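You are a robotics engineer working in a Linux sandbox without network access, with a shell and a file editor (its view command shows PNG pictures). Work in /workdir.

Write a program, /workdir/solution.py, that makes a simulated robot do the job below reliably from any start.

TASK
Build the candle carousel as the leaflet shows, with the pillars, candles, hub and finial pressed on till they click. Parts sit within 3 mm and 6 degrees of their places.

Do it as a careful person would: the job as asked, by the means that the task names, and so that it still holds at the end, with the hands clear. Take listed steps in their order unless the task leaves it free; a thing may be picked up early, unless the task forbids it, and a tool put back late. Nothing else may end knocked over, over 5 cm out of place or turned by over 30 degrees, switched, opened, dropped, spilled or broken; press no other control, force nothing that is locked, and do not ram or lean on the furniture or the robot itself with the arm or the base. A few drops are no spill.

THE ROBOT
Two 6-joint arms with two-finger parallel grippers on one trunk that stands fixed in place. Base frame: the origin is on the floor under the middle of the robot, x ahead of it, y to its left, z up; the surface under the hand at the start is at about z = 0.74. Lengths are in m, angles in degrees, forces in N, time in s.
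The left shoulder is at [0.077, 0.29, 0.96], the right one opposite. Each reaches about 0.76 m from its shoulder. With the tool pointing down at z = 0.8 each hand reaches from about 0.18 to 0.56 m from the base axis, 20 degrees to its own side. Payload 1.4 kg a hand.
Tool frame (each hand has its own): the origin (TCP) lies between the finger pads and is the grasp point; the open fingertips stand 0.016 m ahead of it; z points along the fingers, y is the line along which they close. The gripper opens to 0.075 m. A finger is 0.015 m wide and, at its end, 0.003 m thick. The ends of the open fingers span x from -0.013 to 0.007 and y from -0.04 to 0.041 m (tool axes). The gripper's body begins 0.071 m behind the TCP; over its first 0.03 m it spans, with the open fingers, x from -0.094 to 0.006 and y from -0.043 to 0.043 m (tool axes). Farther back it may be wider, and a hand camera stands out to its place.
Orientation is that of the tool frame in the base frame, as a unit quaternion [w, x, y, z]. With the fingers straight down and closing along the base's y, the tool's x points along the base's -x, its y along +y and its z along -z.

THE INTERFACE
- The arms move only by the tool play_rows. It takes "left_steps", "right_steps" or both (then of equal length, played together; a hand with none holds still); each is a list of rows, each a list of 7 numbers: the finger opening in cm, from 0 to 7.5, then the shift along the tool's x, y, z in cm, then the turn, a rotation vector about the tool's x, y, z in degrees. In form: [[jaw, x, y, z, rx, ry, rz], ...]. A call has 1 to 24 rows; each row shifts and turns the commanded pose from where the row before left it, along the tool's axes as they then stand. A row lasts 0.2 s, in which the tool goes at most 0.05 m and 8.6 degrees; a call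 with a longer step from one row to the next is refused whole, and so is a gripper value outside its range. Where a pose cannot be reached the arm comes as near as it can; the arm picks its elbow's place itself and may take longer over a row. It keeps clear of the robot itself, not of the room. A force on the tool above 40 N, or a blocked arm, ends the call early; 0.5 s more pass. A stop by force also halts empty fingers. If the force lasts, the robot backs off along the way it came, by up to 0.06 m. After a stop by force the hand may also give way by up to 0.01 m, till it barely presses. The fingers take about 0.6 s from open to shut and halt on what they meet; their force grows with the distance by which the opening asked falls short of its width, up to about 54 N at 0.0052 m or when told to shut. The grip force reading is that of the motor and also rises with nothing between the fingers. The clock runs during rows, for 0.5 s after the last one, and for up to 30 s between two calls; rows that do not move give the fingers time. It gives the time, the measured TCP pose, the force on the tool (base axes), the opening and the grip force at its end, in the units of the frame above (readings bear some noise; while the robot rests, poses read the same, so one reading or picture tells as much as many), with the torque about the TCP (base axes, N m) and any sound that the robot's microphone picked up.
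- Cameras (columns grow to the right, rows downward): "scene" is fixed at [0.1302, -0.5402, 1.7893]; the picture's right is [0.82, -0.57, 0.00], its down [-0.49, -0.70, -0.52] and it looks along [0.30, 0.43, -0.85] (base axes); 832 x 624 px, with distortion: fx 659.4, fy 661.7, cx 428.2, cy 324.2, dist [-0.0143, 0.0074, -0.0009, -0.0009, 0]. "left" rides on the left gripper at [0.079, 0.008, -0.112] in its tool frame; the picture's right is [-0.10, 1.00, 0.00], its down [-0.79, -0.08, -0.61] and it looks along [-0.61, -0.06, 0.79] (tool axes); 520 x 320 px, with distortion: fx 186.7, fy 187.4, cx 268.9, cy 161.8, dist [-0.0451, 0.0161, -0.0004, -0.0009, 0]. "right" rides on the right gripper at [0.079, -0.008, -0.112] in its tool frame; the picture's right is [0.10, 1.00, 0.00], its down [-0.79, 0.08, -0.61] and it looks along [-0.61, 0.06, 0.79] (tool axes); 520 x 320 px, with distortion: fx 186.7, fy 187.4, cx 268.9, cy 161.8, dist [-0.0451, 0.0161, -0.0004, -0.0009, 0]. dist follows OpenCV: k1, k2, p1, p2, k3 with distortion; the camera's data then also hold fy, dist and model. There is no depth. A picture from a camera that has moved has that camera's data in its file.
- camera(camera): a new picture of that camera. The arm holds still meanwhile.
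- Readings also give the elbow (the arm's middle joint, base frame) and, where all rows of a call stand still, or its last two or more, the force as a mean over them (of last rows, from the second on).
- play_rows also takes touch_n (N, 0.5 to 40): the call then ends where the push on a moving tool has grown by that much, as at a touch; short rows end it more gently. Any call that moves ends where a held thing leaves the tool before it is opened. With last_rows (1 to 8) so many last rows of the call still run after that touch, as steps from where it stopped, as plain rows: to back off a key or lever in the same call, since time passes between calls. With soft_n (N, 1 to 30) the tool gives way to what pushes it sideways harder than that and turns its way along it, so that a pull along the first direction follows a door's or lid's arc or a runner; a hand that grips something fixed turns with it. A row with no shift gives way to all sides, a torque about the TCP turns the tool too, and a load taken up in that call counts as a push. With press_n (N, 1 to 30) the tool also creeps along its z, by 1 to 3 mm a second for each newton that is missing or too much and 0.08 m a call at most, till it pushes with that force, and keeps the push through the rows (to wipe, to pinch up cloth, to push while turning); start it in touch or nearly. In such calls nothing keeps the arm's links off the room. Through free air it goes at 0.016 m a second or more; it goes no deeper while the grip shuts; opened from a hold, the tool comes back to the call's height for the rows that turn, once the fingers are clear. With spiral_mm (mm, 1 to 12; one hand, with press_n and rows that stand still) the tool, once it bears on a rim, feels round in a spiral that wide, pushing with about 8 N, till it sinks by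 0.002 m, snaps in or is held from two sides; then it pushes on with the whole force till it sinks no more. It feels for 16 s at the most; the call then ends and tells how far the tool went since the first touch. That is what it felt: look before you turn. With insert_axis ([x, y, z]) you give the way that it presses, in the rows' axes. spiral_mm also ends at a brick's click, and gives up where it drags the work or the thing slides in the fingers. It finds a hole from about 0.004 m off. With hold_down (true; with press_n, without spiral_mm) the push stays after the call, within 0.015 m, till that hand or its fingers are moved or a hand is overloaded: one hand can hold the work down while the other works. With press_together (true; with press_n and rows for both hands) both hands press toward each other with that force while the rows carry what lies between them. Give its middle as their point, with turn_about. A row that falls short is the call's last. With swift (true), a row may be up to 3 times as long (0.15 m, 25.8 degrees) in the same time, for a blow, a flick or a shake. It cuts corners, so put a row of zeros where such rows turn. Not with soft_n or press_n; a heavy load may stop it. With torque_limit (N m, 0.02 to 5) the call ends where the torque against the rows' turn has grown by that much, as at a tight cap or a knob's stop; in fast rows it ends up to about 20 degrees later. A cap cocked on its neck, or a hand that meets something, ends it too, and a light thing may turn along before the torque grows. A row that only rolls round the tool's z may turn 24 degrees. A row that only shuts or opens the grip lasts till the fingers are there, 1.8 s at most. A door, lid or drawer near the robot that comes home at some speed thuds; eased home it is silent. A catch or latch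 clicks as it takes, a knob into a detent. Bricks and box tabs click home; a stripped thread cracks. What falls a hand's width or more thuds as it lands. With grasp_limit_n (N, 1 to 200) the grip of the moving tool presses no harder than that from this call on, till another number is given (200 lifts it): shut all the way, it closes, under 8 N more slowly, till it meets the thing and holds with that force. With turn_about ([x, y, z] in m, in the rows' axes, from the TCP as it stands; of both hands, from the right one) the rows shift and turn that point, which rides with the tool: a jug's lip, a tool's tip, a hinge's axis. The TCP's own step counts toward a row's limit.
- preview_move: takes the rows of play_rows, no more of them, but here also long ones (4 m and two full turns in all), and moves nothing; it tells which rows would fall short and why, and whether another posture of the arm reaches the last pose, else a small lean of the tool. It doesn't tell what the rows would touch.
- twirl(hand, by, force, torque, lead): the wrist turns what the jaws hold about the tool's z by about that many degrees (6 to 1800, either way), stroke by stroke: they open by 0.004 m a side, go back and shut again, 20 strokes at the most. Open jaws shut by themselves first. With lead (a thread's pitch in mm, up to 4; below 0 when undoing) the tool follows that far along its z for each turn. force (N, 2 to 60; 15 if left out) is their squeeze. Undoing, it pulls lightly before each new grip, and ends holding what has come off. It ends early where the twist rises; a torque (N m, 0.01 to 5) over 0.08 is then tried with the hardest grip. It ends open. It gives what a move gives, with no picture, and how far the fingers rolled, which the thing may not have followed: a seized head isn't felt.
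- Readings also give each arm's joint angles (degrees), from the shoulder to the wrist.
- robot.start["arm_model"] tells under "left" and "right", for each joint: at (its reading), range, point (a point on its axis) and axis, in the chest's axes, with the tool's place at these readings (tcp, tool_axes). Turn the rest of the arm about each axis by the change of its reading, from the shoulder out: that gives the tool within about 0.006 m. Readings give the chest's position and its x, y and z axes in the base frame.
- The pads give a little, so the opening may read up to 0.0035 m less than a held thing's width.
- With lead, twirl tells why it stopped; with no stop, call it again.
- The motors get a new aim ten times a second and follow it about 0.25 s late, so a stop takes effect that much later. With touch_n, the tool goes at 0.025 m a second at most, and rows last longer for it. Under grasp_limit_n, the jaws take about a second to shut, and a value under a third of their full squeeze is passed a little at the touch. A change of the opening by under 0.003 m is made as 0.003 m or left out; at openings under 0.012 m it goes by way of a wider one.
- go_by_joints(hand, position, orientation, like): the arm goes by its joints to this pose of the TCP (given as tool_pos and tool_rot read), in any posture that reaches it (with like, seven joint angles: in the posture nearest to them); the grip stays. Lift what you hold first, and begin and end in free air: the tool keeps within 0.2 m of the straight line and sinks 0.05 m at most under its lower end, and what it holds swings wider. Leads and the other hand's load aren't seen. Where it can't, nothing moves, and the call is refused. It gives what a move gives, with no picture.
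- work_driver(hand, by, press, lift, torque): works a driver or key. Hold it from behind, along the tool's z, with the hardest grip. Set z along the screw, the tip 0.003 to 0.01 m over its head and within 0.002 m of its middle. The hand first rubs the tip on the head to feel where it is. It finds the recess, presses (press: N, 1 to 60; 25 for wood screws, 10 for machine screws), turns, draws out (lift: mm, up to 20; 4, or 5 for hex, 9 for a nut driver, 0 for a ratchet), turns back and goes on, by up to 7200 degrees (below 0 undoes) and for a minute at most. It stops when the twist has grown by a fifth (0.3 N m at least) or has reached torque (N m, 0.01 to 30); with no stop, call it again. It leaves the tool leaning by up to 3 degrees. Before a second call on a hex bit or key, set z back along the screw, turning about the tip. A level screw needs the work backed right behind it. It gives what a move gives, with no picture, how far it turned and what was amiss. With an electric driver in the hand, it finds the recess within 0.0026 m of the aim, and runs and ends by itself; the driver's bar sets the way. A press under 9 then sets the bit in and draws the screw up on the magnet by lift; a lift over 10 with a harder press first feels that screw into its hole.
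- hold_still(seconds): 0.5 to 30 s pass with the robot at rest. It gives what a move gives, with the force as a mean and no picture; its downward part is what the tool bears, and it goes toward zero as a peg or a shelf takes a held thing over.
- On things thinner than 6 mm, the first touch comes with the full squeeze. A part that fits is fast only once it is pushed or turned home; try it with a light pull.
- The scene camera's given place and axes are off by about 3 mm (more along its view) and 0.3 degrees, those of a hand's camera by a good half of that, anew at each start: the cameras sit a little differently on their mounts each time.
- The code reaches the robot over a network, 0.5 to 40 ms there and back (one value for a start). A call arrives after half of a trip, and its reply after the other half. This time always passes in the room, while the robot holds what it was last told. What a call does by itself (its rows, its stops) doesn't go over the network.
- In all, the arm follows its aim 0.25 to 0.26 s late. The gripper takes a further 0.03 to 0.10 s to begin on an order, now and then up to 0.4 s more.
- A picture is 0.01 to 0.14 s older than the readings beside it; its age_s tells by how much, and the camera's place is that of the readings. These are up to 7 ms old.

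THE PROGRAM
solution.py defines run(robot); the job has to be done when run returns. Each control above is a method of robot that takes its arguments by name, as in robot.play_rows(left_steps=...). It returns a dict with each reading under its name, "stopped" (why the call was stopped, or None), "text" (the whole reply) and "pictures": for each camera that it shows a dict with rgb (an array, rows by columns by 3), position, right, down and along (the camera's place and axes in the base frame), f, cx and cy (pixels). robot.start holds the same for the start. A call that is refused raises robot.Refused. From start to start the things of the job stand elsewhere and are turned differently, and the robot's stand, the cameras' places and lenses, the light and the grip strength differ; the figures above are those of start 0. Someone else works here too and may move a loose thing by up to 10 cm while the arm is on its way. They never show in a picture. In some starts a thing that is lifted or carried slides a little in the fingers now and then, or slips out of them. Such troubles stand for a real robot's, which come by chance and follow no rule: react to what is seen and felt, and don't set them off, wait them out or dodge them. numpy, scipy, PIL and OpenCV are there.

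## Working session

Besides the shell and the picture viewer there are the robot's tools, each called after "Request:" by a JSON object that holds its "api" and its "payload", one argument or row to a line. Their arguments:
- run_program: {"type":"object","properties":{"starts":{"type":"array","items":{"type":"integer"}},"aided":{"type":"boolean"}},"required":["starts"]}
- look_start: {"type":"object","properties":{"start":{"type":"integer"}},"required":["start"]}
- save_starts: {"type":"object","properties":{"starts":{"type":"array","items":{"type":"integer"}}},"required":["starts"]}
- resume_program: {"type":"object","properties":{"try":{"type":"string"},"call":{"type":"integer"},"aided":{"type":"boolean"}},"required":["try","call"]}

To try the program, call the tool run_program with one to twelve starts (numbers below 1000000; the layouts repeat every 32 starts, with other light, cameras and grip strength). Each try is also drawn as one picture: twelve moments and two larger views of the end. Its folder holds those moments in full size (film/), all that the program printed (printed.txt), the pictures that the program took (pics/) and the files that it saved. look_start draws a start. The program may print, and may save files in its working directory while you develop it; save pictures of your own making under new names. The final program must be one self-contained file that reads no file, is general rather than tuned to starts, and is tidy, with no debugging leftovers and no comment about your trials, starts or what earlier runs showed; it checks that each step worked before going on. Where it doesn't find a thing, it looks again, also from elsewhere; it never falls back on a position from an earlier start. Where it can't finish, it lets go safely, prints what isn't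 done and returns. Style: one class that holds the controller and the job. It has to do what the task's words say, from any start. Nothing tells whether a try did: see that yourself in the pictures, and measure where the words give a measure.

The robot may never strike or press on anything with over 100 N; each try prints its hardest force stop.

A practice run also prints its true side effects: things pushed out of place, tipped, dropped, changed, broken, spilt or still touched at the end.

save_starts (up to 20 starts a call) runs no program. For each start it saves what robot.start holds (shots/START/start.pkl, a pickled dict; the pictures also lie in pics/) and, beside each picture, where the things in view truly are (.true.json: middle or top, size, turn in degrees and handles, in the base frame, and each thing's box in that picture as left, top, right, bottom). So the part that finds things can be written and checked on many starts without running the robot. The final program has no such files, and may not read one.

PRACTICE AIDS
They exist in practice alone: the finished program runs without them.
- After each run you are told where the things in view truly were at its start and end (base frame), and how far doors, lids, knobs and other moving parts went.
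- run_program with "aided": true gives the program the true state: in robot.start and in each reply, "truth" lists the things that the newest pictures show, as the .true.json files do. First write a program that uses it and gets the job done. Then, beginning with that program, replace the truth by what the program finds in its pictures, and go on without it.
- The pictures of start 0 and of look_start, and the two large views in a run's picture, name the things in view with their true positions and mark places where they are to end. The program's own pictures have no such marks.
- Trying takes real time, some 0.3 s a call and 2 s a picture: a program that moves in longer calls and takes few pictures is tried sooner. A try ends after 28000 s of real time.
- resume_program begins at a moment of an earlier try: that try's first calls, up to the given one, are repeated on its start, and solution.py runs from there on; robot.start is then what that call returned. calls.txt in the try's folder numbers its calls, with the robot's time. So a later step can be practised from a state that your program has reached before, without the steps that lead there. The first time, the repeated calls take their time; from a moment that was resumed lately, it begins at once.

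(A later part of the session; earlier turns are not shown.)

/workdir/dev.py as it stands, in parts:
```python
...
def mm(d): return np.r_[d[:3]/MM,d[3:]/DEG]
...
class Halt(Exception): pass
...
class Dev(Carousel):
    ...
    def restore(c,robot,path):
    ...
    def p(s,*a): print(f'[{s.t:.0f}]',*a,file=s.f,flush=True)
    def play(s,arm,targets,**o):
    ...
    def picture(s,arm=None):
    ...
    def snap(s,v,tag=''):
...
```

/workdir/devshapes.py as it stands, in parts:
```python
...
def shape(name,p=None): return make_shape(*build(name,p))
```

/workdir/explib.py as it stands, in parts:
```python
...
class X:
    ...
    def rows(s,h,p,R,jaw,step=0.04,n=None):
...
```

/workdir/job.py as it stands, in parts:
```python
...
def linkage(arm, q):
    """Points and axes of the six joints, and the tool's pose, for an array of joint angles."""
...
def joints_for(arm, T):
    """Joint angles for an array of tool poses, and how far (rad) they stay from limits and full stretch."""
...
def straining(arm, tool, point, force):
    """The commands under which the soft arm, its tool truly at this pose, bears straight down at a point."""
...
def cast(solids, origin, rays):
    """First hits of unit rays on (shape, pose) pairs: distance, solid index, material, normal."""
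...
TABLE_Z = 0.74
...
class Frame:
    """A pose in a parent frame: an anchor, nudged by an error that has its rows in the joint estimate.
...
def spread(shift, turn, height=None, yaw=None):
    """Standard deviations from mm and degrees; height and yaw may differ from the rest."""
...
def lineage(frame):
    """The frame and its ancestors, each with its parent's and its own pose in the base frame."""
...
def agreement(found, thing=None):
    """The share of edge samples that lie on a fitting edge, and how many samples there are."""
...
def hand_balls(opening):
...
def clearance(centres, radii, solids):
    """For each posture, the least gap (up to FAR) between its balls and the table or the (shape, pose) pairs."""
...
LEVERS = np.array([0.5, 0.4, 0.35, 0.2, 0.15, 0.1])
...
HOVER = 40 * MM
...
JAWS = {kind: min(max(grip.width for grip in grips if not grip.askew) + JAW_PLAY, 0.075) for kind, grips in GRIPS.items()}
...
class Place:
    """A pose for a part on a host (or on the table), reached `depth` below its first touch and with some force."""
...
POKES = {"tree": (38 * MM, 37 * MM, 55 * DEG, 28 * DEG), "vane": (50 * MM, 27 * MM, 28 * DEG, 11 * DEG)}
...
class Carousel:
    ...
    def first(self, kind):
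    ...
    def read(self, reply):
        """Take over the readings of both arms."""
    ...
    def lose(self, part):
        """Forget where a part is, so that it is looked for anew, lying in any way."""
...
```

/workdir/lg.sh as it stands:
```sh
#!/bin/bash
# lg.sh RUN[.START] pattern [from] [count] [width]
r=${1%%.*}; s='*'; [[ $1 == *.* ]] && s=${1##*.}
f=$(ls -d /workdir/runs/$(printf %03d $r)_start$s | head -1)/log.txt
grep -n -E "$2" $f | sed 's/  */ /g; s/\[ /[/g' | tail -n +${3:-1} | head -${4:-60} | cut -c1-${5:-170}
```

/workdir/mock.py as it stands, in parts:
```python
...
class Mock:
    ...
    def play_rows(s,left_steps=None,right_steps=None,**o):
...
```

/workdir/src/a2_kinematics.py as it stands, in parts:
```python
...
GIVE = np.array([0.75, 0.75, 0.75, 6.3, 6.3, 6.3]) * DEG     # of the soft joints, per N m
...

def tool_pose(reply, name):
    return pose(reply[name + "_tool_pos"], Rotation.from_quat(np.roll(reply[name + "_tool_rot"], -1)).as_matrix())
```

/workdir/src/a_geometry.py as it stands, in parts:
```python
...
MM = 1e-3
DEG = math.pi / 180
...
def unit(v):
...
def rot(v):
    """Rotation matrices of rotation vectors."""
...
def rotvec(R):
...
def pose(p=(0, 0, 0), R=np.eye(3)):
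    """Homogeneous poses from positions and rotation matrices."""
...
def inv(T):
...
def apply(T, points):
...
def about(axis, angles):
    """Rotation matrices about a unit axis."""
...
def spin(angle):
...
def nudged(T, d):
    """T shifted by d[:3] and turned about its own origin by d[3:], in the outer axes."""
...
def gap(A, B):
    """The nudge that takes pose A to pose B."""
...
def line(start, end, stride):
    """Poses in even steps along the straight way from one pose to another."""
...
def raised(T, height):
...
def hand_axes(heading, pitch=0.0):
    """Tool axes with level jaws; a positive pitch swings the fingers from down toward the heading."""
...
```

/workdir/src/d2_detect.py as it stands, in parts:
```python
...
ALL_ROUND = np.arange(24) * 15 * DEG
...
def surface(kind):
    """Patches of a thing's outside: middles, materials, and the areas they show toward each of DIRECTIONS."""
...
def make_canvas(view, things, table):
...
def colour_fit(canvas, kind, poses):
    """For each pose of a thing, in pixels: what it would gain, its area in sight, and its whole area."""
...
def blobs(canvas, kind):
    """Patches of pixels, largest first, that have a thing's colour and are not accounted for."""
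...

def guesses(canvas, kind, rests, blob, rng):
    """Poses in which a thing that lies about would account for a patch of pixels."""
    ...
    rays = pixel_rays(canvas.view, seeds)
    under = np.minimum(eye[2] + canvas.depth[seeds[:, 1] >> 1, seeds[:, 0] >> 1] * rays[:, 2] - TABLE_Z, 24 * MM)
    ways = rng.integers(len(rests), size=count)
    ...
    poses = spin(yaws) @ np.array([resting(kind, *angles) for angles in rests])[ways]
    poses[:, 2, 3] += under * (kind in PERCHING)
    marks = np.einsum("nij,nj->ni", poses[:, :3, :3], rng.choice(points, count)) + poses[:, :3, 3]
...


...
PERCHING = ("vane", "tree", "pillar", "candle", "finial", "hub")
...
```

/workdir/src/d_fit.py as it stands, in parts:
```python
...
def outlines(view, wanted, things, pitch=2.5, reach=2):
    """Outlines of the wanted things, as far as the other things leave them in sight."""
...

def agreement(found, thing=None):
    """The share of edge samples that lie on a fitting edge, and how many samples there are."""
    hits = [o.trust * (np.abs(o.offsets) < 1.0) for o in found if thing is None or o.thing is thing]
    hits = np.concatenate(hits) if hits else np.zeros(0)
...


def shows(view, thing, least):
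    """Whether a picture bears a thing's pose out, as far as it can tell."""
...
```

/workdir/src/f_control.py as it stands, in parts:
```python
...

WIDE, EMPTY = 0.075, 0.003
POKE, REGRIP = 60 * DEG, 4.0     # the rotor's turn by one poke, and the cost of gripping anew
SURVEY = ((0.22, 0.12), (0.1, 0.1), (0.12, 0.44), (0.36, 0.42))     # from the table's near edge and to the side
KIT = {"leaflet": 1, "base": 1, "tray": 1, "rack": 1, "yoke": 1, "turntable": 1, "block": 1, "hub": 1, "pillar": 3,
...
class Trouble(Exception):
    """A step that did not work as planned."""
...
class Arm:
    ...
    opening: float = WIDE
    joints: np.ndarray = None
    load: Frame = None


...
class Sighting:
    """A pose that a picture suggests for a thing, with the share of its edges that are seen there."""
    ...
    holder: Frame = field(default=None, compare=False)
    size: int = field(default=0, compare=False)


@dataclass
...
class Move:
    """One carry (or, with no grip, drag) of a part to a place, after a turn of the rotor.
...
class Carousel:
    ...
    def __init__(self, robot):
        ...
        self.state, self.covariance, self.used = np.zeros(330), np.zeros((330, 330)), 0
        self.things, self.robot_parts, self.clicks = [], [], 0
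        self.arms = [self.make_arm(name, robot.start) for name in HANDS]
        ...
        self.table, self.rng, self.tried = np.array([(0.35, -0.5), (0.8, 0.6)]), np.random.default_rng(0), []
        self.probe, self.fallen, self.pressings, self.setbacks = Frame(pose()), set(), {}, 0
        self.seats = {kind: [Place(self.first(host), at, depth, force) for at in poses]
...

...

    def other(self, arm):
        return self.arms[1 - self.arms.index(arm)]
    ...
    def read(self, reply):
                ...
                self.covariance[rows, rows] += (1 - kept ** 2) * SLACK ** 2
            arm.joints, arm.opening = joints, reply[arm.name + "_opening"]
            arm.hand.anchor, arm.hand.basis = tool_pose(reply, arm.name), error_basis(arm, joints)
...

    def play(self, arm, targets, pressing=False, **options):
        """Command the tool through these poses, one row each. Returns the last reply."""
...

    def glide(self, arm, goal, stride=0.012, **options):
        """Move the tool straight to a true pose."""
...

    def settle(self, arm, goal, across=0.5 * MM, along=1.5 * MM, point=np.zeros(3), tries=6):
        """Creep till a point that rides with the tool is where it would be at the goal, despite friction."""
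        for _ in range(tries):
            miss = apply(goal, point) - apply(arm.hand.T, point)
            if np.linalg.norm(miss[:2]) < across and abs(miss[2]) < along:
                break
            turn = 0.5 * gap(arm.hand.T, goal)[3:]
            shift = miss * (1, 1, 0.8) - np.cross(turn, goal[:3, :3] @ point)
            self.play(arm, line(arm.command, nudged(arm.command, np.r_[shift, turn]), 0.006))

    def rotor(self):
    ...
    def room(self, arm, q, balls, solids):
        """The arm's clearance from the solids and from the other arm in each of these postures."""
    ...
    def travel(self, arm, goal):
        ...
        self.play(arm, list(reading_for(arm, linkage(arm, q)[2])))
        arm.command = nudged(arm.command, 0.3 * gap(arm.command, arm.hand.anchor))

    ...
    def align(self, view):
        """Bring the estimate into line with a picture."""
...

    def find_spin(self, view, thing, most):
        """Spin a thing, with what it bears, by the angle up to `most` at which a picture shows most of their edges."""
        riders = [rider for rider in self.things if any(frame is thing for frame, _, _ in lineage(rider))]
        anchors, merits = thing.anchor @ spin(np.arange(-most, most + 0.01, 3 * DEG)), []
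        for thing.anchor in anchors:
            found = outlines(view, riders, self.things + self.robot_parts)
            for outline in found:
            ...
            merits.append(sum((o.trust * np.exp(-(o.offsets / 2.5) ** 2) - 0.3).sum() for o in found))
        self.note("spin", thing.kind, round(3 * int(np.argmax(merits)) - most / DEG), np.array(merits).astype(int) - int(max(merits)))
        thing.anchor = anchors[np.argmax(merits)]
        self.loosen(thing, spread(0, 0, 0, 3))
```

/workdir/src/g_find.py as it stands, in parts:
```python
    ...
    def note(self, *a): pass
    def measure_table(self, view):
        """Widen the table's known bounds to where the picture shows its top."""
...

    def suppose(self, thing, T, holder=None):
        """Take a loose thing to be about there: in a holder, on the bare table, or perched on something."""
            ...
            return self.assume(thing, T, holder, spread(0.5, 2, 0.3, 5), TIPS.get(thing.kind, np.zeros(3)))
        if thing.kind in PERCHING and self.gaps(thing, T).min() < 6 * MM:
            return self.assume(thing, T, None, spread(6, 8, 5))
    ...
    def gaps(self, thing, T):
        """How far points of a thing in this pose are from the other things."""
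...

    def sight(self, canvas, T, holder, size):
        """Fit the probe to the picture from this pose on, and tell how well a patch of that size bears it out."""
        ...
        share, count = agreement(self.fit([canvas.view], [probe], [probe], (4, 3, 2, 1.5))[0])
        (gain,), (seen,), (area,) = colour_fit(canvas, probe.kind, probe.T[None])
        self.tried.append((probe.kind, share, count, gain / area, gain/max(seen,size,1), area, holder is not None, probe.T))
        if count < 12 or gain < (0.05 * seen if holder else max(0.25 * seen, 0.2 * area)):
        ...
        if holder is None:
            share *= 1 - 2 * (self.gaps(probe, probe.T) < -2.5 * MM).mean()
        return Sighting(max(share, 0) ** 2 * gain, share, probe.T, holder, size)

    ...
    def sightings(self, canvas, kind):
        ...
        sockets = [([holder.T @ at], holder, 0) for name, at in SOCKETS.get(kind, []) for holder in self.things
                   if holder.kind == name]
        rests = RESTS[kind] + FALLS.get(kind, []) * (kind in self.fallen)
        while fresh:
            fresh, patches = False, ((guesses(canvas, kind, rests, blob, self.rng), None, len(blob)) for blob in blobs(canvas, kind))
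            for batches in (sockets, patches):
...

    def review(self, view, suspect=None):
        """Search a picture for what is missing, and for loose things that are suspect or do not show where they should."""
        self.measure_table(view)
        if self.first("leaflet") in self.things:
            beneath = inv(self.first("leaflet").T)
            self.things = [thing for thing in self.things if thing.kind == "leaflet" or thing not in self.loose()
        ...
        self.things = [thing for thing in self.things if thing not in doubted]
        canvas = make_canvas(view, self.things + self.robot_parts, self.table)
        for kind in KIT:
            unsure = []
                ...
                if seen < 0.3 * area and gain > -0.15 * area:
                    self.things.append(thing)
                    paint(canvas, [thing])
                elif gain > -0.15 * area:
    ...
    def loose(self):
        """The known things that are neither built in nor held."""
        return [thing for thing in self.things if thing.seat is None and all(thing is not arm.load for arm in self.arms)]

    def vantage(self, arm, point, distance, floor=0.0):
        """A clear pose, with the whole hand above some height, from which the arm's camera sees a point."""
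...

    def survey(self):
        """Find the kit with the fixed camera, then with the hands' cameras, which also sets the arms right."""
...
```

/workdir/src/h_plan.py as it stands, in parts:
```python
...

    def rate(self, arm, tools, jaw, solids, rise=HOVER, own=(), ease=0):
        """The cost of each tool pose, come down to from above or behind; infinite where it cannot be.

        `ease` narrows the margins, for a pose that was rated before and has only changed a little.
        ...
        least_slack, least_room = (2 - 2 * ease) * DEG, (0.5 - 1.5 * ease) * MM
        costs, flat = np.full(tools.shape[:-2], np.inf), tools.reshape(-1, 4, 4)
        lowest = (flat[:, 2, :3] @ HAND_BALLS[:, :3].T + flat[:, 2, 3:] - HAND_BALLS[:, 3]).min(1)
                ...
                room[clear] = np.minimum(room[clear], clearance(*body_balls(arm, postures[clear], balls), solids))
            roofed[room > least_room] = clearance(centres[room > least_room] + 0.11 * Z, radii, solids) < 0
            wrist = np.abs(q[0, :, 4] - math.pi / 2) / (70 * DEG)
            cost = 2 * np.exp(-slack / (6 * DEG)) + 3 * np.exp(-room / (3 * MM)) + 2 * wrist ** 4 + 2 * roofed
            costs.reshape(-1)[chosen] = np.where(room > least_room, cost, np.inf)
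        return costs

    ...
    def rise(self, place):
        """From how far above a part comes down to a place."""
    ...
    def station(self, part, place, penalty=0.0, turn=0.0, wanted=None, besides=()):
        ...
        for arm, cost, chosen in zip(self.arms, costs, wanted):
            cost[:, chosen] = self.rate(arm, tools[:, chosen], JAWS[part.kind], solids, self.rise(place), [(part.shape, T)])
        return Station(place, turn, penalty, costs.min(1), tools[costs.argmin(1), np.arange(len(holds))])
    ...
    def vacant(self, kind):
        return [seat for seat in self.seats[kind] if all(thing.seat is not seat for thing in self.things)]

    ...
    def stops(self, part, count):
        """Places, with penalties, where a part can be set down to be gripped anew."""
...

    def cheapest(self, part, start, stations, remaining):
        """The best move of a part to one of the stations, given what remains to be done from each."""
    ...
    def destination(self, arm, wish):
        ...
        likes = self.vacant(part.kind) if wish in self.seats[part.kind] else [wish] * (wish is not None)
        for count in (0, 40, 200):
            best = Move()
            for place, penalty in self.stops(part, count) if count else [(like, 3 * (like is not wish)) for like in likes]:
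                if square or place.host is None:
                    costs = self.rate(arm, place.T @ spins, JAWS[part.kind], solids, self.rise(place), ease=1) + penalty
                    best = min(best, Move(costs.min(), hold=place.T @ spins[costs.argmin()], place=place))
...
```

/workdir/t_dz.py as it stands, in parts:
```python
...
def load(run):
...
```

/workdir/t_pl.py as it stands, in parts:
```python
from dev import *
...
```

View /workdir/v/m.png

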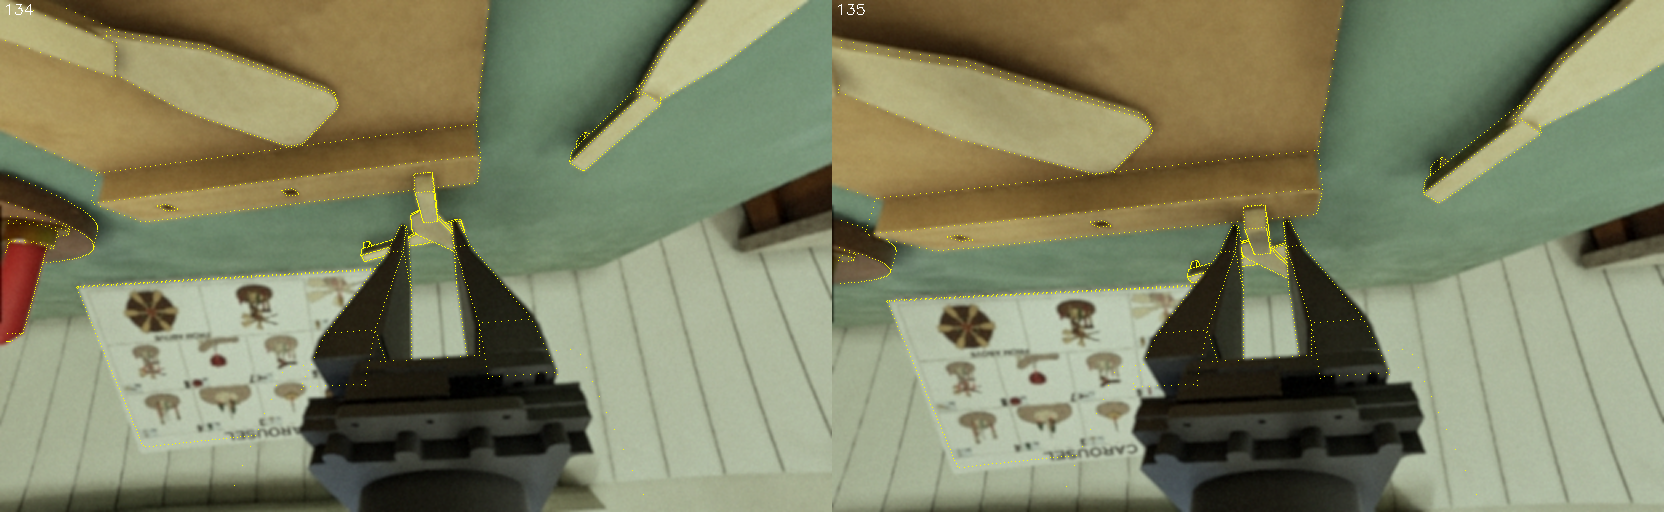

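```bash
cd /workdir; grep CHECKP runs/041_start1/log.txt | tail -4; grep CHECKP runs/041_start6/log.txt | tail -2; cp solution.py sol_dev.py; cat > exp_press.py <<'E'
from dev import *
class Exp(Dev):
    def press(s,arm,tool,point,forces,clicks):
        if forces[0]<6: return super().press(arm,tool,point,forces,clicks)
        q0=arm.joints.copy(); T0=arm.hand.T; a0=arm.hand.anchor
        def stage(f):
            r=s.play(arm,line(arm.command,straining(arm,tool,point,f),0.015),pressing=True)
            qc=joints_for(arm,arm.command)[0]; pts,ax,_=linkage(arm,arm.joints); F=np.array(r[arm.name+'_ft_force']); M=np.array(r[arm.name+'_ft_torque'])
            tq=-(np.cross(ax,arm.hand.anchor[:3,3]-pts)@F+ax@M); want=f*np.cross(point-pts,ax)[:,2]
            st,cov=s.state.copy(),s.covariance.copy(); Tr=arm.hand.T
            v=s.picture(arm); base=s.first('base'); rows=arm.hand.rows[-6:]; s.covariance[rows,rows]+=spread(4,2)**2
            tr={t['name']:t for t in s.robot.last.get('truth',[])} if isinstance(s.robot.last.get('truth'),list) else {}
            wanted=[t for t in s.things if t.kind in('base','candle','leaflet','tray','rack','block') or (t.seat is None and t is not arm.load)]
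            fit=s.fit([v],wanted,[arm.hand],(8,8,6,4,3,2,1.5))[0]; Tv=arm.hand.T; s.snap(v); s.state[:]=st; s.covariance[:]=cov
            s.p('ST',f,'F',F,'want',want[1:5].round(2).tolist(),'tq',tq[1:5].round(2).tolist(),'lag',((qc-arm.joints)/DEG)[1:5],'dq',((arm.joints-q0)/DEG)[:5],'read',mm(gap(T0,Tr))[:3],'vis',mm(gap(T0,Tv)),'%.2f/%d'%agreement(fit),[(k[-5:],t.get('middle')) for k,t in tr.items() if 'yoke' in k])
            return 'snap' in r['text']
        for f in np.arange(2,25,2):
            if stage(f): break
        for g in np.arange(f-4,0,-4): stage(g)
        stage(0)
        raise Halt('done')
E
cat > solution.py <<'E'
import sys; sys.path.insert(0,'/workdir')
import os
os.environ['OMP_NUM_THREADS']=os.environ['OPENBLAS_NUM_THREADS']='1'
from exp_press import *
import traceback,glob
def run(robot):
    s=Exp.restore(robot,open('/workdir/RESUME').read().strip()); s.survey=lambda:None; s.verbose=False
    try: s.run()
    except Halt as h: print('HALT',h)
    except Exception: s.p(traceback.format_exc()); print(traceback.format_exc()[-300:])
E
python3 - <<'E'
import json,glob
print(json.load(open(glob.glob('/workdir/shots/1/*/*scene*.true.json')[0] if glob.glob('/workdir/shots/1/*/*scene*.true.json') else glob.glob('/workdir/shots/1/*scene*.true.json')[0])).__repr__()[:500])
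E
sed -n 60,108p src/a_geometry.py
```

```text
[594] CHECKPOINT c413 call 413 real 433 robot 305
[616] CHECKPOINT c422 call 422 real 449 robot 318
[633] CHECKPOINT c430 call 430 real 461 robot 329
[687] CHECKPOINT c462 call 462 real 501 robot 363
[893] CHECKPOINT c689 call 689 real 635 robot 466
[945] CHECKPOINT c723 call 723 real 676 robot 503
{'time_s': 0.0, 'things': [{'name': 'carousel base', 'centre': [0.461, 0.112, 0.756], 'size': [0.23, 0.23, 0.032], 'yaw': -83.0, 'tilt': 0, 'foot_top_z': [0.74, 0.772], 'box': [363, 241, 442, 341]}, {'name': 'turntable', 'centre': [0.363, -0.421, 0.83], 'size': [0.104, 0.104, 0.197], 'yaw': 88.0, 'tilt': 25, 'foot_top_z': [0.714, 0.946], 'box': [598, 163, 641, 205]}, {'name': 'fir tree', 'centre': [0.464, -0.14, 0.771], 'size': [0.026, 0.026, 0.063], 'yaw': 153.0, 'tilt': 0, 'foot_top_z': [0.74,
    return pose(R=about(Z, angle))


def nudged(T, d):
    """T shifted by d[:3] and turned about its own origin by d[3:], in the outer axes."""
    return pose(T[..., :3, 3] + d[..., :3], rot(d[..., 3:]) @ T[..., :3, :3])


def gap(A, B):
    """The nudge that takes pose A to pose B."""
    return np.r_[B[:3, 3] - A[:3, 3], rotvec(B[:3, :3] @ A[:3, :3].T)]


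def line(start, end, stride):
    """Poses in even steps along the straight way from one pose to another."""
    way = gap(start, end)
    count = math.ceil(max(np.linalg.norm(way[:3]) / stride, np.linalg.norm(way[3:]) / (stride * 6), 0.5))
    return list(nudged(start, np.linspace(0, 1, count + 1)[1:, None] * way))


def raised(T, height):
    return pose(Z * height) @ T


def swing(a, b):
    """The smallest rotation that takes direction a to direction b."""
    axis = np.cross(a, b)
    return rot(unit(axis) * math.atan2(np.linalg.norm(axis), a @ b))


def yaw_of(T):
    return math.atan2(T[1, 0], T[0, 0])


def tilt_of(T):
    return math.acos(np.clip(T[2, 2], -1, 1))


def wrap(angle, period=2 * math.pi):
    return (angle + period / 2) % period - period / 2


def polar(radius, angle, z=0.0):
    return np.array([radius * math.cos(angle), radius * math.sin(angle), z])


def hand_axes(heading, pitch=0.0):
    """Tool axes with level jaws; a positive pitch swings the fingers from down toward the heading."""
    return about(Z, heading) @ about(-Y, pitch) @ np.diag([-1.0, 1, -1])
```

```bash
cd /workdir; sed -i "s/t.get('middle')/t.get('centre')/" exp_press.py; sed -i "s/tr={t\['name'\]:t for t in s.robot.last.get('truth',\[\])} if .*/tt=s.robot.last.get('truth',[]); tr={t['name']:t for t in (tt.get('things',[]) if isinstance(tt,dict) else tt)}/" exp_press.py; grep -n "tr=" exp_press.py; echo /workdir/runs/041_start1/c430.ck > RESUME; python3 -c "import solution"
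```

```text
12:            tt=s.robot.last.get('truth',[]); tr={t['name']:t for t in (tt.get('things',[]) if isinstance(tt,dict) else tt)}
```

Request:
{"api": "resume_program", "payload": {
  "try": "041_start1",
  "call": 430,
  "aided": true
}}

```text
start 1: the program ran to its end; ended at 690 s after 49 calls; force stops 0; side effects: carousel hub is still touched; picture: runs/042_start1/film.png
truly, at the start (base frame, m): carousel base middle [0.461, 0.112, 0.756], turned -83.0 degrees; turntable middle [0.363, -0.421, 0.83], turned 88.0 degrees; fir tree middle [0.464, -0.14, 0.771], turned 153.0 degrees; fir tree middle [0.223, -0.295, 0.771], turned 89.0 degrees; fir tree middle [0.376, -0.248, 0.751], turned -176.0 degrees; three-armed yoke middle [0.627, -0.281, 0.752], turned 162.0 degrees; vane middle [0.299, 0.591, 0.747], turned -157.0 degrees; vane middle [0.34, 0.39, 0.767], turned 0.0 degrees; vane middle [0.201, 0.334, 0.747], turned -81.0 degrees; vane middle [0.575, 0.588, 0.747], turned 144.0 degrees; vane middle [0.601, 0.389, 0.747], turned 17.0 degrees; vane middle [0.49, 0.315, 0.767], turned 0.0 degrees; pillar middle [0.386, -0.059, 0.825], turned -88.0 degrees; candle middle [0.331, -0.06, 0.783], turned -88.0 degrees; pillar middle [0.387, -0.111, 0.825], turned -88.0 degrees; candle middle [0.332, -0.112, 0.783], turned -88.0 degrees
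truly, at the end (base frame, m): carousel base middle [0.461, 0.112, 0.756], turned -83.0 degrees; turntable middle [0.459, 0.11, 0.845], turned -164.0 degrees; fir tree middle [0.451, 0.144, 0.802], turned -168.0 degrees; fir tree middle [0.436, 0.087, 0.801], turned -105.0 degrees; fir tree middle [0.493, 0.103, 0.802], turned 44.0 degrees; three-armed yoke middle [0.45, 0.093, 0.901], turned 154.0 degrees; vane middle [0.203, 0.639, 0.744], turned -66.0 degrees; vane middle [0.34, 0.39, 0.767], turned 0.0 degrees; vane middle [0.195, 0.334, 0.744], turned -74.0 degrees; vane middle [0.454, 0.589, 0.747], turned 41.0 degrees; vane middle [0.601, 0.389, 0.747], turned 17.0 degrees; vane middle [0.49, 0.315, 0.767], turned 0.0 degrees; pillar middle [0.417, 0.17, 0.823], turned -77.0 degrees; candle middle [0.52, 0.034, 0.797], turned -57.0 degrees; pillar middle [0.43, 0.044, 0.823], turned -93.0 degrees; candle middle [0.364, 0.1, 0.797], turned -47.0 degrees
HALT done
```

```bash
cd /workdir; ./lg.sh 42 'MOVE|down|home|ST |heard' 1 40 330 | sed 's/, /,/g'
```

```text
6:[633] MOVE hub right cost 0.6 from [266. 136.9 739.8] to turntable [462. 115. 931.] grip [0. 0. 20.] [0.8 0. -0.6] 
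23:[671] down 9 0.3,-0.5,3.2/0 -0.6,-0.5,0.1/0 0.5,-0.4,-2.2/0 1.2,0.2,-1.9/0 -2.0,-2.1,-11.0/1
24:[671] home [-2. -2.1 0.8] [-0.6 0.7 0.1]
25:[672] ST 2 F [6.7 5.7 4. ] want [1.11,0.83,0.34,0.01] tq [2.1,3.52,2.13,-0.08] lag [0.6 0.6 2.6 0.1] dq [0.2 -0.4 1.5 -2.2 0.1] read [-0.5 2.2 -0.3] vis [1.6 1. 0.8 0.9 -1. -0. ] 0.81/620 [(' yoke',[0.454,0.095,0.901])]
26:[673] ST 4 F [4. 4.1 4.6] want [2.22,1.67,0.68,0.02] tq [2.43,3.09,1.69,0.03] lag [1.5 1.3 4.2 0.2] dq [0.1 -0.5 1.5 -1.6 0. ] read [-0.6 -0.2 -1.5] vis [-0. -0.1 0.2 0.7 -0.7 -0. ] 0.81/632 [(' yoke',[0.453,0.094,0.901])]
27:[674] ST 6 F [-1.2 -0.6 6.1] want [3.33,2.5,1.01,0.02] tq [3.27,2.14,0.69,0.13] lag [2.3 1.7 6.4 -0.1] dq [0.1 -0.4 1.7 -1.7 0.3] read [-0.7 -0.6 -2.5] vis [-0.1 -0.3 0. 0.6 -0.8 -0.2] 0.81/633 [(' yoke',[0.454,0.094,0.901])]
28:[676] ST 8 F [2.4 2.8 9.4] want [4.44,3.33,1.35,0.03] tq [5.06,4.59,2.09,0.02] lag [3.1 2.3 8.4 0.1] dq [0.2 -0.4 1.7 -1.6 0.2] read [-1.6 -0.4 -3.3] vis [-0.3 -0.3 -0. 0.6 -0.9 -0.1] 0.81/630 [(' yoke',[0.453,0.094,0.901])]
29:[677] ST 10 F [-3.7 -2.4 9.7] want [5.54,4.17,1.69,0.04] tq [5.25,2.94,0.74,0.13] lag [3.9 2.9 10.3 0.1] dq [0.1 -0.4 1.8 -1.4 0.2] read [-1.6 -2.1 -5. ] vis [-0.2 -0.3 -0.2 0.7 -0.9 -0.2] 0.81/622 [(' yoke',[0.453,0.094,0.901])]
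30:[679] play r 2 {'pressing': True} at [457. 109.6 955. ] w 54.6 heard: pop,pop,pop | stops so far: 1 | stopped in row 2 (right hand): the arm was blocked; the commanded pose is now the measured one
31:[679] ST 12 F [0.7 0.1 0. ] want [6.65,5.01,2.04,0.05] tq [0.11,0.24,0.22,-0.09] lag [-0. 0.1 0. 0.1] dq [0.1 -0.7 1.9 -3.3 0.1] read [1.7 2.5 2.2] vis [3.3 3.6 4.5 1.9 -2.2 -0. ] 0.80/556 [(' yoke',[0.454,0.096,0.901])]
32:[682] play r 10 {'pressing': True} at [454.9 108.2 955.7] w 54.6 heard: snap | stops so far: 2 | stopped in row 10 (right hand): the arm was blocked; the commanded pose is now the measured one
33:[682] ST 14 F [-0.2 -0.3 0.3] want [7.76,5.87,2.4,0.05] tq [0.26,0.14,0.08,-0.02] lag [-0.1 0. 0.1 0.1] dq [0.2 -1.1 2.2 -2.9 0. ] read [-0.5 1.1 2.9] vis [2.1 2.5 5.7 1.9 -1.9 0. ] 0.81/576 [(' yoke',[0.454,0.095,0.901])]
35:[685] ST 10 F [-0.2 -0.7 0.5] want [5.54,4.19,1.71,0.04] tq [0.41,0.2,0.1,-0.04] lag [0. -0.1 0.1 0.1] dq [0.1 -1.1 2. -2.6 -0.1] read [-0. 1.1 3.7] vis [2.3 2.9 6.3 1.9 -1.9 0.2] 0.80/579 [(' yoke',[0.453,0.095,0.901])]
36:[687] ST 6 F [4.5 3.4 7.7] want [3.33,2.51,1.02,0.02] tq [4.32,4.53,2.37,-0.1] lag [2.7 1.6 5.3 0.2] dq [0.3 -0.9 1.8 -0.6 0. ] read [-5.1 -2.2 -2.6] vis [-2.8 -2.6 0.2 0.1 -0.3 0.3] 0.81/653 [(' yoke',[0.45,0.093,0.901])]
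37:[689] ST 2 F [-3.5 -2.1 0.1] want [1.11,0.84,0.34,0.01] tq [0.18,-0.73,-0.57,0.14] lag [1.1 0.5 1. 0.2] dq [0.1 -0.9 1.7 -0.6 0. ] read [-3. -3.1 -1.1] vis [-2.8 -2.6 0.3 0. -0.3 0.2] 0.79/655 [(' yoke',[0.45,0.093,0.901])]
38:[690] ST 0 F [-3.8 -3.4 -0.6] want [0.0,0.0,0.0,0.0] tq [-0.23,-1.3,-0.92,0.02] lag [0.2 -0.1 -0.8 0.1] dq [0. -0.9 1.7 -0.9 0.1] read [-2.2 -3. -0.7] vis [-2.2 -2.3 0.1 0.1 -0.5 0.2] 0.80/654 [(' yoke',[0.45,0.093,0.901])]
```

```bash
cd /workdir; cp sol_dev.py solution.py
sed -n 1,58p src/a_geometry.py; sed -n 1,117p src/c_camera.py | grep -n "def \|class " ; grep -n "class Frame" -A32 src/*.py | cut -d- -f3- | head -60
```

```text
import functools
import math
from dataclasses import dataclass, field, replace

import cv2
import numpy as np
from scipy.spatial import ConvexHull
from scipy.spatial.transform import Rotation

MM = 1e-3
DEG = math.pi / 180
X, Y, Z = np.eye(3)
HANDS = ("left", "right")

# ---------------------------------------------------------------- poses


def unit(v):
    return v / np.maximum(np.linalg.norm(v, axis=-1, keepdims=True), 1e-12)


def skew(v):
    return np.cross(np.eye(3), np.asarray(v, float)[..., None, :])


def rot(v):
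    """Rotation matrices of rotation vectors."""
    v = np.asarray(v, float)
    return cv2.Rodrigues(v)[0] if v.ndim == 1 else Rotation.from_rotvec(v.reshape(-1, 3)).as_matrix().reshape(
        v.shape + (3,))


def rotvec(R):
    return Rotation.from_matrix(R).as_rotvec()


def pose(p=(0, 0, 0), R=np.eye(3)):
    """Homogeneous poses from positions and rotation matrices."""
    p = np.asarray(p)
    T = np.zeros(max(p.shape[:-1], R.shape[:-2], key=len) + (4, 4))
    T[..., :3, :3], T[..., :3, 3], T[..., 3, 3] = R, p, 1
    return T


def inv(T):
    return pose(-T[:3, :3].T @ T[:3, 3], T[:3, :3].T)


def apply(T, points):
    return np.asarray(points) @ T[:3, :3].T + T[:3, 3]


def about(axis, angles):
    """Rotation matrices about a unit axis."""
    k, angles = skew(axis), np.asarray(angles)[..., None, None]
    return np.eye(3) + np.sin(angles) * k + (1 - np.cos(angles)) * (k @ k)


6:class Frame:
22:    def local(self):
26:    def T(self):
30:def spread(shift, turn, height=None, yaw=None):
36:def lineage(frame):
44:class View:
53:    def T(self):
57:def camera_pose(picture):
62:def balanced(rgb):
71:def make_view(picture, camera):
76:def to_pixels(view, local):
89:def project(view, points):
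93:def pixel_rays(view, pixels):
98:def in_picture(view, pixels, border=3):
104:def sample(image, pixels):
112:def gradients(view, blur):
src/c_camera.py:6:class Frame:
    """A pose in a parent frame: an anchor, nudged by an error that has its rows in the joint estimate.

    A frame with a shape is a thing; `seat` is the place in the carousel that the thing fills.
    """
    anchor: np.ndarray
    parent: "Frame" = None
    kind: str = ""
    shape: Shape = None
    rows: np.ndarray = field(default_factory=lambda: np.zeros(0, int))
    error: np.ndarray = field(default_factory=lambda: np.zeros(0))
    basis: np.ndarray = field(default_factory=lambda: np.zeros((6, 0)))
    seat: object = None
    play: np.ndarray = None

    @property
    def local(self):
        return nudged(self.anchor, self.basis @ self.error) if len(self.error) else self.anchor

    @property
    def T(self):
        return self.local if self.parent is None else self.parent.T @ self.local


def spread(shift, turn, height=None, yaw=None):
    """Standard deviations from mm and degrees; height and yaw may differ from the rest."""
    return np.array([shift * MM, shift * MM, (shift if height is None else height) * MM,
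                     turn * DEG, turn * DEG, (turn if yaw is None else yaw) * DEG])


def lineage(frame):
    """The frame and its ancestors, each with its parent's and its own pose in the base frame."""
    above = lineage(frame.parent) if frame.parent is not None else []
```

```bash
cd /workdir; cp -r src src_v41; python3 - <<'E'
import re
def sub(f,a,b,n=1):
    s=open('src/'+f).read(); assert s.count(a)>=1,(f,a); assert n!=1 or s.count(a)==1,(f,a,s.count(a)); open('src/'+f,'w').write(s.replace(a,b))
# geometry
sub('a_geometry.py',"np.linalg.norm(way[3:]) / (stride * 6), 0.5))","np.linalg.norm(way[3:]) / min(6 * stride, 0.145), 0.5))")
sub('a2_kinematics.py','''def tool_pose(''','''def softness(arm, q):
    """How far the command has to lead the tool for each newton that it bears down with."""
    points, axes, T = linkage(arm, q)
    return np.cross(T[..., None, :3, 3] - points, axes)[..., 2] ** 2 @ GIVE


def tool_pose(''')
sub('a_geometry.py','''def skew(v):''','''def within(v, length):
    """The vector, shortened to that length if it is longer."""
    return unit(v) * min(np.linalg.norm(v), length)


def skew(v):''')
# fit
sub('d_fit.py','''def agreement(found, thing=None):
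    """The share of edge samples that lie on a fitting edge, and how many samples there are."""
    hits = [o.trust * (np.abs(o.offsets) < 1.0) for o in found if thing is None or o.thing is thing]''','''def agreement(found, *things):
    """The share of edge samples (of some things, or of all) that lie on a fitting edge, and how many there are."""
    hits = [o.trust * (np.abs(o.offsets) < 1.0) for o in found if not things or o.thing in things]''')
sub('d2_detect.py',"def guesses(canvas, kind, rests, blob, rng):","def guesses(canvas, kind, rests, perching, blob, rng):")
sub('d2_detect.py',"- TABLE_Z, 24 * MM)","- TABLE_Z, 38 * MM)")
sub('d2_detect.py',"under * (kind in PERCHING)","under * perching")
# control
sub('f_control.py','''    size: int = field(default=0, compare=False)
''','''    size: int = field(default=0, compare=False)
    hits: float = field(default=0, compare=False)
''')
sub('f_control.py','''    joints: np.ndarray = None
''','''    joints: np.ndarray = None
    force: np.ndarray = None
''')
sub('f_control.py','''arm.joints, arm.opening = joints, reply[arm.name + "_opening"]''','''arm.joints, arm.opening, arm.force = joints, reply[arm.name + "_opening"], reply[arm.name + "_ft_force"]''')
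s=open('src/f_control.py').read()
a=s.index("    def play(self"); b=s.index("    def glide(")
s=s[:a]+'''    def play(self, arm, targets, pressing=False):
        """Command the tool through these poses, one row each where they are near enough. Returns the last reply."""
        targets = [T for start, end in zip([arm.command, *targets], targets) for T in line(start, end, 0.048)]
        for first in range(0, len(targets), 24):
            rows, command = [], arm.command
            for T in targets[first:first + 24]:
                step = inv(command) @ T
                row = np.r_[100 * arm.jaw, 100 * step[:3, 3], rotvec(step[:3, :3]) / DEG].round(2)
                command = command @ pose(row[1:4] / 100, rot(row[4:] * DEG))
                rows.append(row.tolist())
            try:
                reply = self.robot.play_rows(**{arm.name + "_steps": rows})
            except self.robot.Refused as refusal:
                raise Trouble(f"a move was refused: {refusal}") from refusal
            self.read(reply)
            heard = "".join(reply["text"].split("heard:")[1:])
            self.snaps += heard.count("snap") + heard.count("click")
            self.pops += heard.count("pop")
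            held_up = reply["stopped"] or "out of reach" in reply["text"]
            arm.command = arm.hand.anchor if held_up else command
            if arm.load and arm.opening < EMPTY:
                raise Trouble(f"the {arm.load.kind} slipped out")
            if held_up and not pressing:
                raise Trouble(f"the {arm.name} arm was held up")
            if held_up:
                break
        return reply

'''+s[b:]
open('src/f_control.py','w').write(s)
sub('f_control.py',"self.things, self.robot_parts, self.clicks = [], [], 0","self.things, self.robot_parts, self.snaps, self.pops = [], [], 0, 0")
sub('f_control.py',"self.probe, self.fallen, self.pressings, self.setbacks = Frame(pose()), set(), {}, 0","self.probe, self.fallen, self.served, self.pressings, self.setbacks = Frame(pose()), set(), set(), {}, 0")
sub('f_control.py','''    def other(self, arm):''','''    def riders(self, thing):
        """The thing and the known things that move with it."""
        return [rider for rider in self.things if any(frame is thing for frame, _, _ in lineage(rider))]

    def other(self, arm):''')
sub('f_control.py','''        """Creep till a point that rides with the tool is where it would be at the goal, despite friction."""
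        for _ in range(tries):
            miss = apply(goal, point) - apply(arm.hand.T, point)
            if np.linalg.norm(miss[:2]) < across and abs(miss[2]) < along:
                break
            turn = 0.5 * gap(arm.hand.T, goal)[3:]
            shift = miss * (1, 1, 0.8) - np.cross(turn, goal[:3, :3] @ point)
            self.play(arm, line(arm.command, nudged(arm.command, np.r_[shift, turn]), 0.006))
''','''        """Creep to a true pose despite friction, unless something is in the way."""
        for _ in range(6):
            miss = gap(arm.hand.T, goal)
            if np.linalg.norm(miss[:2]) < across and abs(miss[2]) < along or (np.abs(arm.force) > TOUCHING).any():
                break
            self.play(arm, line(arm.command, nudged(arm.command, miss * (1, 1, 0.8, 0.5, 0.5, 0.5)), 0.006))
''')
sub('f_control.py',"def settle(self, arm, goal, across=0.5 * MM, along=1.5 * MM, point=np.zeros(3), tries=6):","def settle(self, arm, goal, across, along):")
sub('f_control.py',"WIDE, EMPTY = 0.075, 0.003\n","WIDE, EMPTY = 0.075, 0.003\nTOUCHING = np.array([14, 14, 7])     # force readings that the joints' friction does not explain\n")
sub('f_control.py','''        return [thing for thing in self.things if thing.seat
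                and any(frame.kind == "turntable" for frame, _, _ in lineage(thing))]''','''        return [thing for thing in self.riders(self.first("turntable")) if thing.seat]''')
sub('f_control.py',"nudged(arm.command, 0.3 * gap(arm.command, arm.hand.anchor))","nudged(arm.command, gap(arm.command, arm.hand.anchor) * (0.3, 0.3, 0.45, 0.3, 0.3, 0.3))")
sub('f_control.py','''    def find_spin(self, view, thing, most):
        """Spin a thing, with what it bears, by the angle up to `most` at which a picture shows most of their edges."""
        riders = [rider for rider in self.things if any(frame is thing for frame, _, _ in lineage(rider))]
        anchors, merits = thing.anchor @ spin(np.arange(-most, most + 0.01, 3 * DEG)), []
        for thing.anchor in anchors:
            found = outlines(view, riders, self.things + self.robot_parts)''','''    def find_spin(self, view, thing, most, bias=0):
        """Spin a thing, with what it bears, by the angle up to `most` at which a picture shows most of their edges."""
        anchors, merits = thing.anchor @ spin(np.arange(-most, most + 0.01, 3 * DEG)), []
        for thing.anchor in anchors:
            found = outlines(view, self.riders(thing), self.things + self.robot_parts)''')
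sub('f_control.py','''        self.note("spin", thing.kind, round(3 * int(np.argmax(merits)) - most / DEG), np.array(merits).astype(int) - int(max(merits)))
''','''        merits[len(merits) // 2] += bias
        self.note("spin", thing.kind, round(3 * int(np.argmax(merits)) - most / DEG), bias, int(max(merits) - merits[len(merits) // 2]), int(max(merits) - np.median(merits)))
''')
# find
sub('g_find.py','''        if thing.kind in PERCHING and self.gaps(thing, T).min() < 6 * MM:''','''        if self.perches(thing.kind) and self.gaps(thing, T).min() < 6 * MM:''')
sub('g_find.py','''    def suppose(self''','''    def perches(self, kind):
        """Whether things of this kind may lie on top of others."""
        return kind in PERCHING or kind in self.fallen

    def suppose(self''')
sub('g_find.py','''    def sight(self''','''    def topples(self, thing, T):
        """Whether nothing would keep a thing in this pose."""
        points = apply(T, surface(thing.kind)[0])
        borne = points[(points[:, 2] < TABLE_Z + 8 * MM) | (self.gaps(thing, T) < 8 * MM)] - apply(T, thing.shape.centre)
        return not len(borne) or (borne @ about(Z, ALL_ROUND)[:, 0].T).max(0).min() < -10 * MM

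    def sight(self''')
sub('g_find.py','''            share *= 1 - 2 * (self.gaps(probe, probe.T) < -2.5 * MM).mean()
        return Sighting(max(share, 0) ** 2 * gain, share, probe.T, holder, size)''','''            share *= (1 - 2 * (self.gaps(probe, probe.T) < -2.5 * MM).mean()) * (1 - 0.3 * self.topples(probe, probe.T))
        return Sighting(max(share, 0) ** 2 * gain, share, probe.T, holder, size, hits)''')
sub('g_find.py','''        (gain,), (seen,), (area,) = colour_fit(canvas, probe.kind, probe.T[None])
        self.tried''','''        (gain,), (seen,), (area,), hits = *colour_fit(canvas, probe.kind, probe.T[None]), share * count
        self.tried''')
sub('g_find.py','''                   if holder.kind == name]
''','''                   if holder.kind == name]
        sockets += [([seat.T], seat.host, 0) for seat in self.vacant(kind) if seat in self.served]
''')
sub('g_find.py',"guesses(canvas, kind, rests, blob, self.rng), None, len(blob)) for blob in blobs(canvas, kind))","guesses(canvas, kind, rests, self.perches(kind), blob, self.rng), None, len(blob))\n                                     for blob in blobs(canvas, kind))")
sub('g_find.py','''    def review(self, view, suspect=None):''','''    def check_built(self, view):
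        """Notice when a picture shows that the rotor has spun or that a built-in part has left its seat."""
        built = [thing for thing in self.things if thing.seat and thing.parent is thing.seat.host]
        if not built or not shows(view, self.first("base"), 0.4):
            return
        share, count = agreement([o for o in view.cache["found"] if o.thing in built and o.thing.kind in POKES])
        if count > 40 and share < 0.3:
            self.find_spin(view, self.first("turntable"), math.pi, 0.25 * count)
            self.align(view)
        for thing in built:
            share, count = agreement(view.cache["found"], thing)
            if count > 25 and share < 0.2 and len(self.riders(thing)) == 1:
                others = [other for other in self.things if other is not thing] + self.robot_parts
                (gain,), _, (area,) = colour_fit(make_canvas(view, others, self.table), thing.kind, thing.T[None])
                self.note("GONE?", thing.kind, "%.2f/%d %.2f" % (share, count, gain / area), thing.T[:3, 3] / MM)
                if gain < -0.3 * area:
                    self.lose(thing)

    def review(self, view, suspect=None):''')
sub('g_find.py','''        self.measure_table(view)
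''','''        self.measure_table(view)
        self.check_built(view)
''')
sub('g_find.py','''                    self.things.append(thing)
                    (missing if''','''                    thing.seat = next((seat for seat in self.vacant(kind) if seat.host is sighting.holder
                                       and np.linalg.norm(gap(seat.T, thing.T)[:3]) < seat.depth - 3 * MM), None)
                    self.things.append(thing)
                    (missing if''')
s=open('src/g_find.py').read()
a=s.index("    def vantage("); b=s.index("    def survey(")
s=s[:a]+'''    def vantage(self, arm, point, distance, floor=0.0, along=Z):
        """A clear pose, with the hand above some height, from which the arm's camera sees a point, best along a line."""
        count, camera = 1500, arm.camera.local
        tools = pose(np.zeros(3), hand_axes(self.rng.uniform(-math.pi, math.pi, count), self.rng.uniform(-0.4, 1.1, count)))
        aims = tools[:, :3, :3] @ camera[:3, :3] @ unit(np.array([0, -0.35, 1]))
        lengths = distance * self.rng.uniform(0.8, 1.5, count)
        tools[:, :3, 3] = point - lengths[:, None] * aims - tools[:, :3, :3] @ camera[:3, 3]
        q, slack = joints_for(arm, tools)
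        costs = 5 * lengths - 2 * np.abs(aims @ along) + 0.5 * np.abs(q - arm.joints) @ LEVERS
        balls, solids = hand_balls(max(arm.jaw, arm.opening)), self.solids()
        screens = [(thing.shape, thing.T) for thing in self.things + self.riders(self.other(arm).hand, self.robot_parts)]
        for k in np.argsort(costs):
            if (slack[k] > 8 * DEG and apply(tools[k], balls[:, :3])[:, 2].min() > floor
                    and self.room(arm, q[k:k + 1], balls, solids)[0] > 25 * MM
                    and cast(screens, point - lengths[k] * aims[k], aims[k:k + 1])[0][0] > 0.8 * lengths[k]):
                return tools[k]
        raise Trouble(f"the {arm.name} camera cannot see there")

'''.replace("self.riders(self.other(arm).hand, self.robot_parts)]","self.robot_parts\n                   if thing.parent is not arm.hand]")+s[b:]
open('src/g_find.py','w').write(s)
# plan
sub('h_plan.py',"def rate(self, arm, tools, jaw, solids, rise=HOVER, own=(), ease=0):","def rate(self, arm, tools, jaw, solids, place=None, own=(), ease=0):")
sub('h_plan.py','''"""The cost of each tool pose, come down to from above or behind; infinite where it cannot be.
''','''"""The cost of each tool pose (for a part at some place), come to from above or behind; infinite if impossible.
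''')
sub('h_plan.py','''        costs, flat = np.full''','''        rise, fussiness = (HOVER, 0) if place is None else (self.rise(place), (place.depth > 0) + place.clicks)
        costs, flat = np.full''')
sub('h_plan.py','''            roofed[room > least_room] =''','''            for back in (10 * MM, 22 * MM):
                clear = room > least_room
                room[clear] = np.minimum(room[clear], clearance(centres[clear] - back * both[0, clear, None, :3, 2], radii,
                                                                solids + list(own)))
            roofed[room > least_room] =''')
sub('h_plan.py','''+ 2 * wrist ** 4 + 2 * roofed
''','''+ 2 * wrist ** 4 + 2 * roofed
            cost += fussiness * np.maximum(softness(arm, q[0]) / MM - 6, 0) / 3.5
''')
sub('h_plan.py',"solids, self.rise(place), [(part.shape, T)])","solids, place, [(part.shape, T)])")
sub('h_plan.py',"solids, self.rise(place), ease=1) + penalty","solids, place, ease=1) + penalty")
sub('h_plan.py',"for seat in self.seats[kind] if all(thing.seat","for seat in self.seats.get(kind, []) if all(thing.seat")
sub('h_plan.py','''        for count in (0, 40, 200):
            best = Move()
            for place, penalty in self.stops(part, count) if count else [(like, 3 * (like is not wish)) for like in likes]:
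''','''        for places in (lambda: [(like, 3 * (like is not wish)) for like in likes], lambda: self.stops(part, 40),
                       lambda: self.stops(part, 200), lambda: self.drops(part, 200)):
            best = Move()
            for place, penalty in places():
''')
sub('h_plan.py','''    def cheapest(self''','''    def drops(self, load, count):
        """Places close above the table, with penalties, where a load can be let go however it sits in the hand."""
        balls, places = hand_balls(JAWS[load.kind]), []
        for x, y, *angles in self.rng.uniform((self.table[0, 0] + 0.1, -0.4, -2, -0.3), (0.58, 0.5, 2, 1.1), (count, 4)):
            tool = pose((x, y, 0), hand_axes(*angles))
            underside = apply(tool @ load.local, load.shape.edge_points)[:, 2].min()
            lowest = min(underside, (apply(tool, balls[:, :3])[:, 2] - balls[:, 3]).min() - 3 * MM)
            T = raised(tool @ load.local, TABLE_Z - lowest)
            if self.gaps(load, T).min() > 30 * MM:
                places.append((Place(None, T), 200 * (underside - lowest)))
        return places

    def cheapest(self''')
E
grep -n "agreement(" src/*.py | grep -v note | cut -c1-150; grep -n "clicks" src/*.py dev.py | cut -c1-140
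```

```text
src/d_fit.py:126:def agreement(found, *things):
src/d_fit.py:135:    share, count = agreement(view.cache["found"], thing)
src/g_find.py:42:        share, count = agreement(self.fit([canvas.view], [probe], [probe], (4, 3, 2, 1.5))[0])
src/g_find.py:88:        share, count = agreement([o for o in view.cache["found"] if o.thing in built and o.thing.kind in POKES])
src/g_find.py:93:            share, count = agreement(view.cache["found"], thing)
src/g_find.py:109:        shares = {o.thing: agreement([o]) for o in view.cache.get("found", ())}
src/e2_grips.py:86:    def clicks(self):
src/h_plan.py:9:        rise, fussiness = (HOVER, 0) if place is None else (self.rise(place), (place.depth > 0) + place.clicks)
src/i_job.py:131:    def push_home(self, arm, place, near, clicks, tries=4):
src/i_job.py:136:            self.press(arm, upright, arm.load.T[:3, 3], place.force + 4 * np.arange(tries if place.clicks else 1), clicks)
src/i_job.py:139:    def press(self, arm, tool, point, forces, clicks):
src/i_job.py:144:            self.note("push", force, gap(tool, arm.hand.T)[:3] / MM, self.clicks - clicks)
src/i_job.py:145:            if self.clicks >= clicks:
src/i_job.py:191:        clicks = self.clicks
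src/i_job.py:199:            clicks = self.clicks
src/i_job.py:200:            self.push_home(arm, place, near, clicks + 1)
src/i_job.py:201:        self.release(arm, place, place.clicks and self.clicks > clicks)
src/i_job.py:278:        return [thing for thing in self.kit if thing.seat and thing.seat.clicks]
src/i_job.py:283:        self.note("REPRESS", part.kind, part.T[:3, 3] / MM, self.clicks, enough)
src/i_job.py:292:            self.push_home(move.arm, part.seat, move.arm.hand.T, self.clicks + 1, 3)
src/i_job.py:313:        self.press(move.arm, raised(move.arm.hand.T, -3 * MM), point, pillar.seat.force + np.array([2, 7]), self.clicks + 1
src/i_job.py:356:                if self.clicks < len(self.clicking()) and pressings < 15:
dev.py:61:                for p,at in zip(s.seats[k],ps): p.at,p.depth,p.force=at,dp,f; p.__dict__.pop('clicks',None)
dev.py:62:        s.__dict__.setdefault('clicks',0); s.f=open('log.txt','w'); s.t0=time.time(); os.makedirs('looks',exist_ok=True)
```

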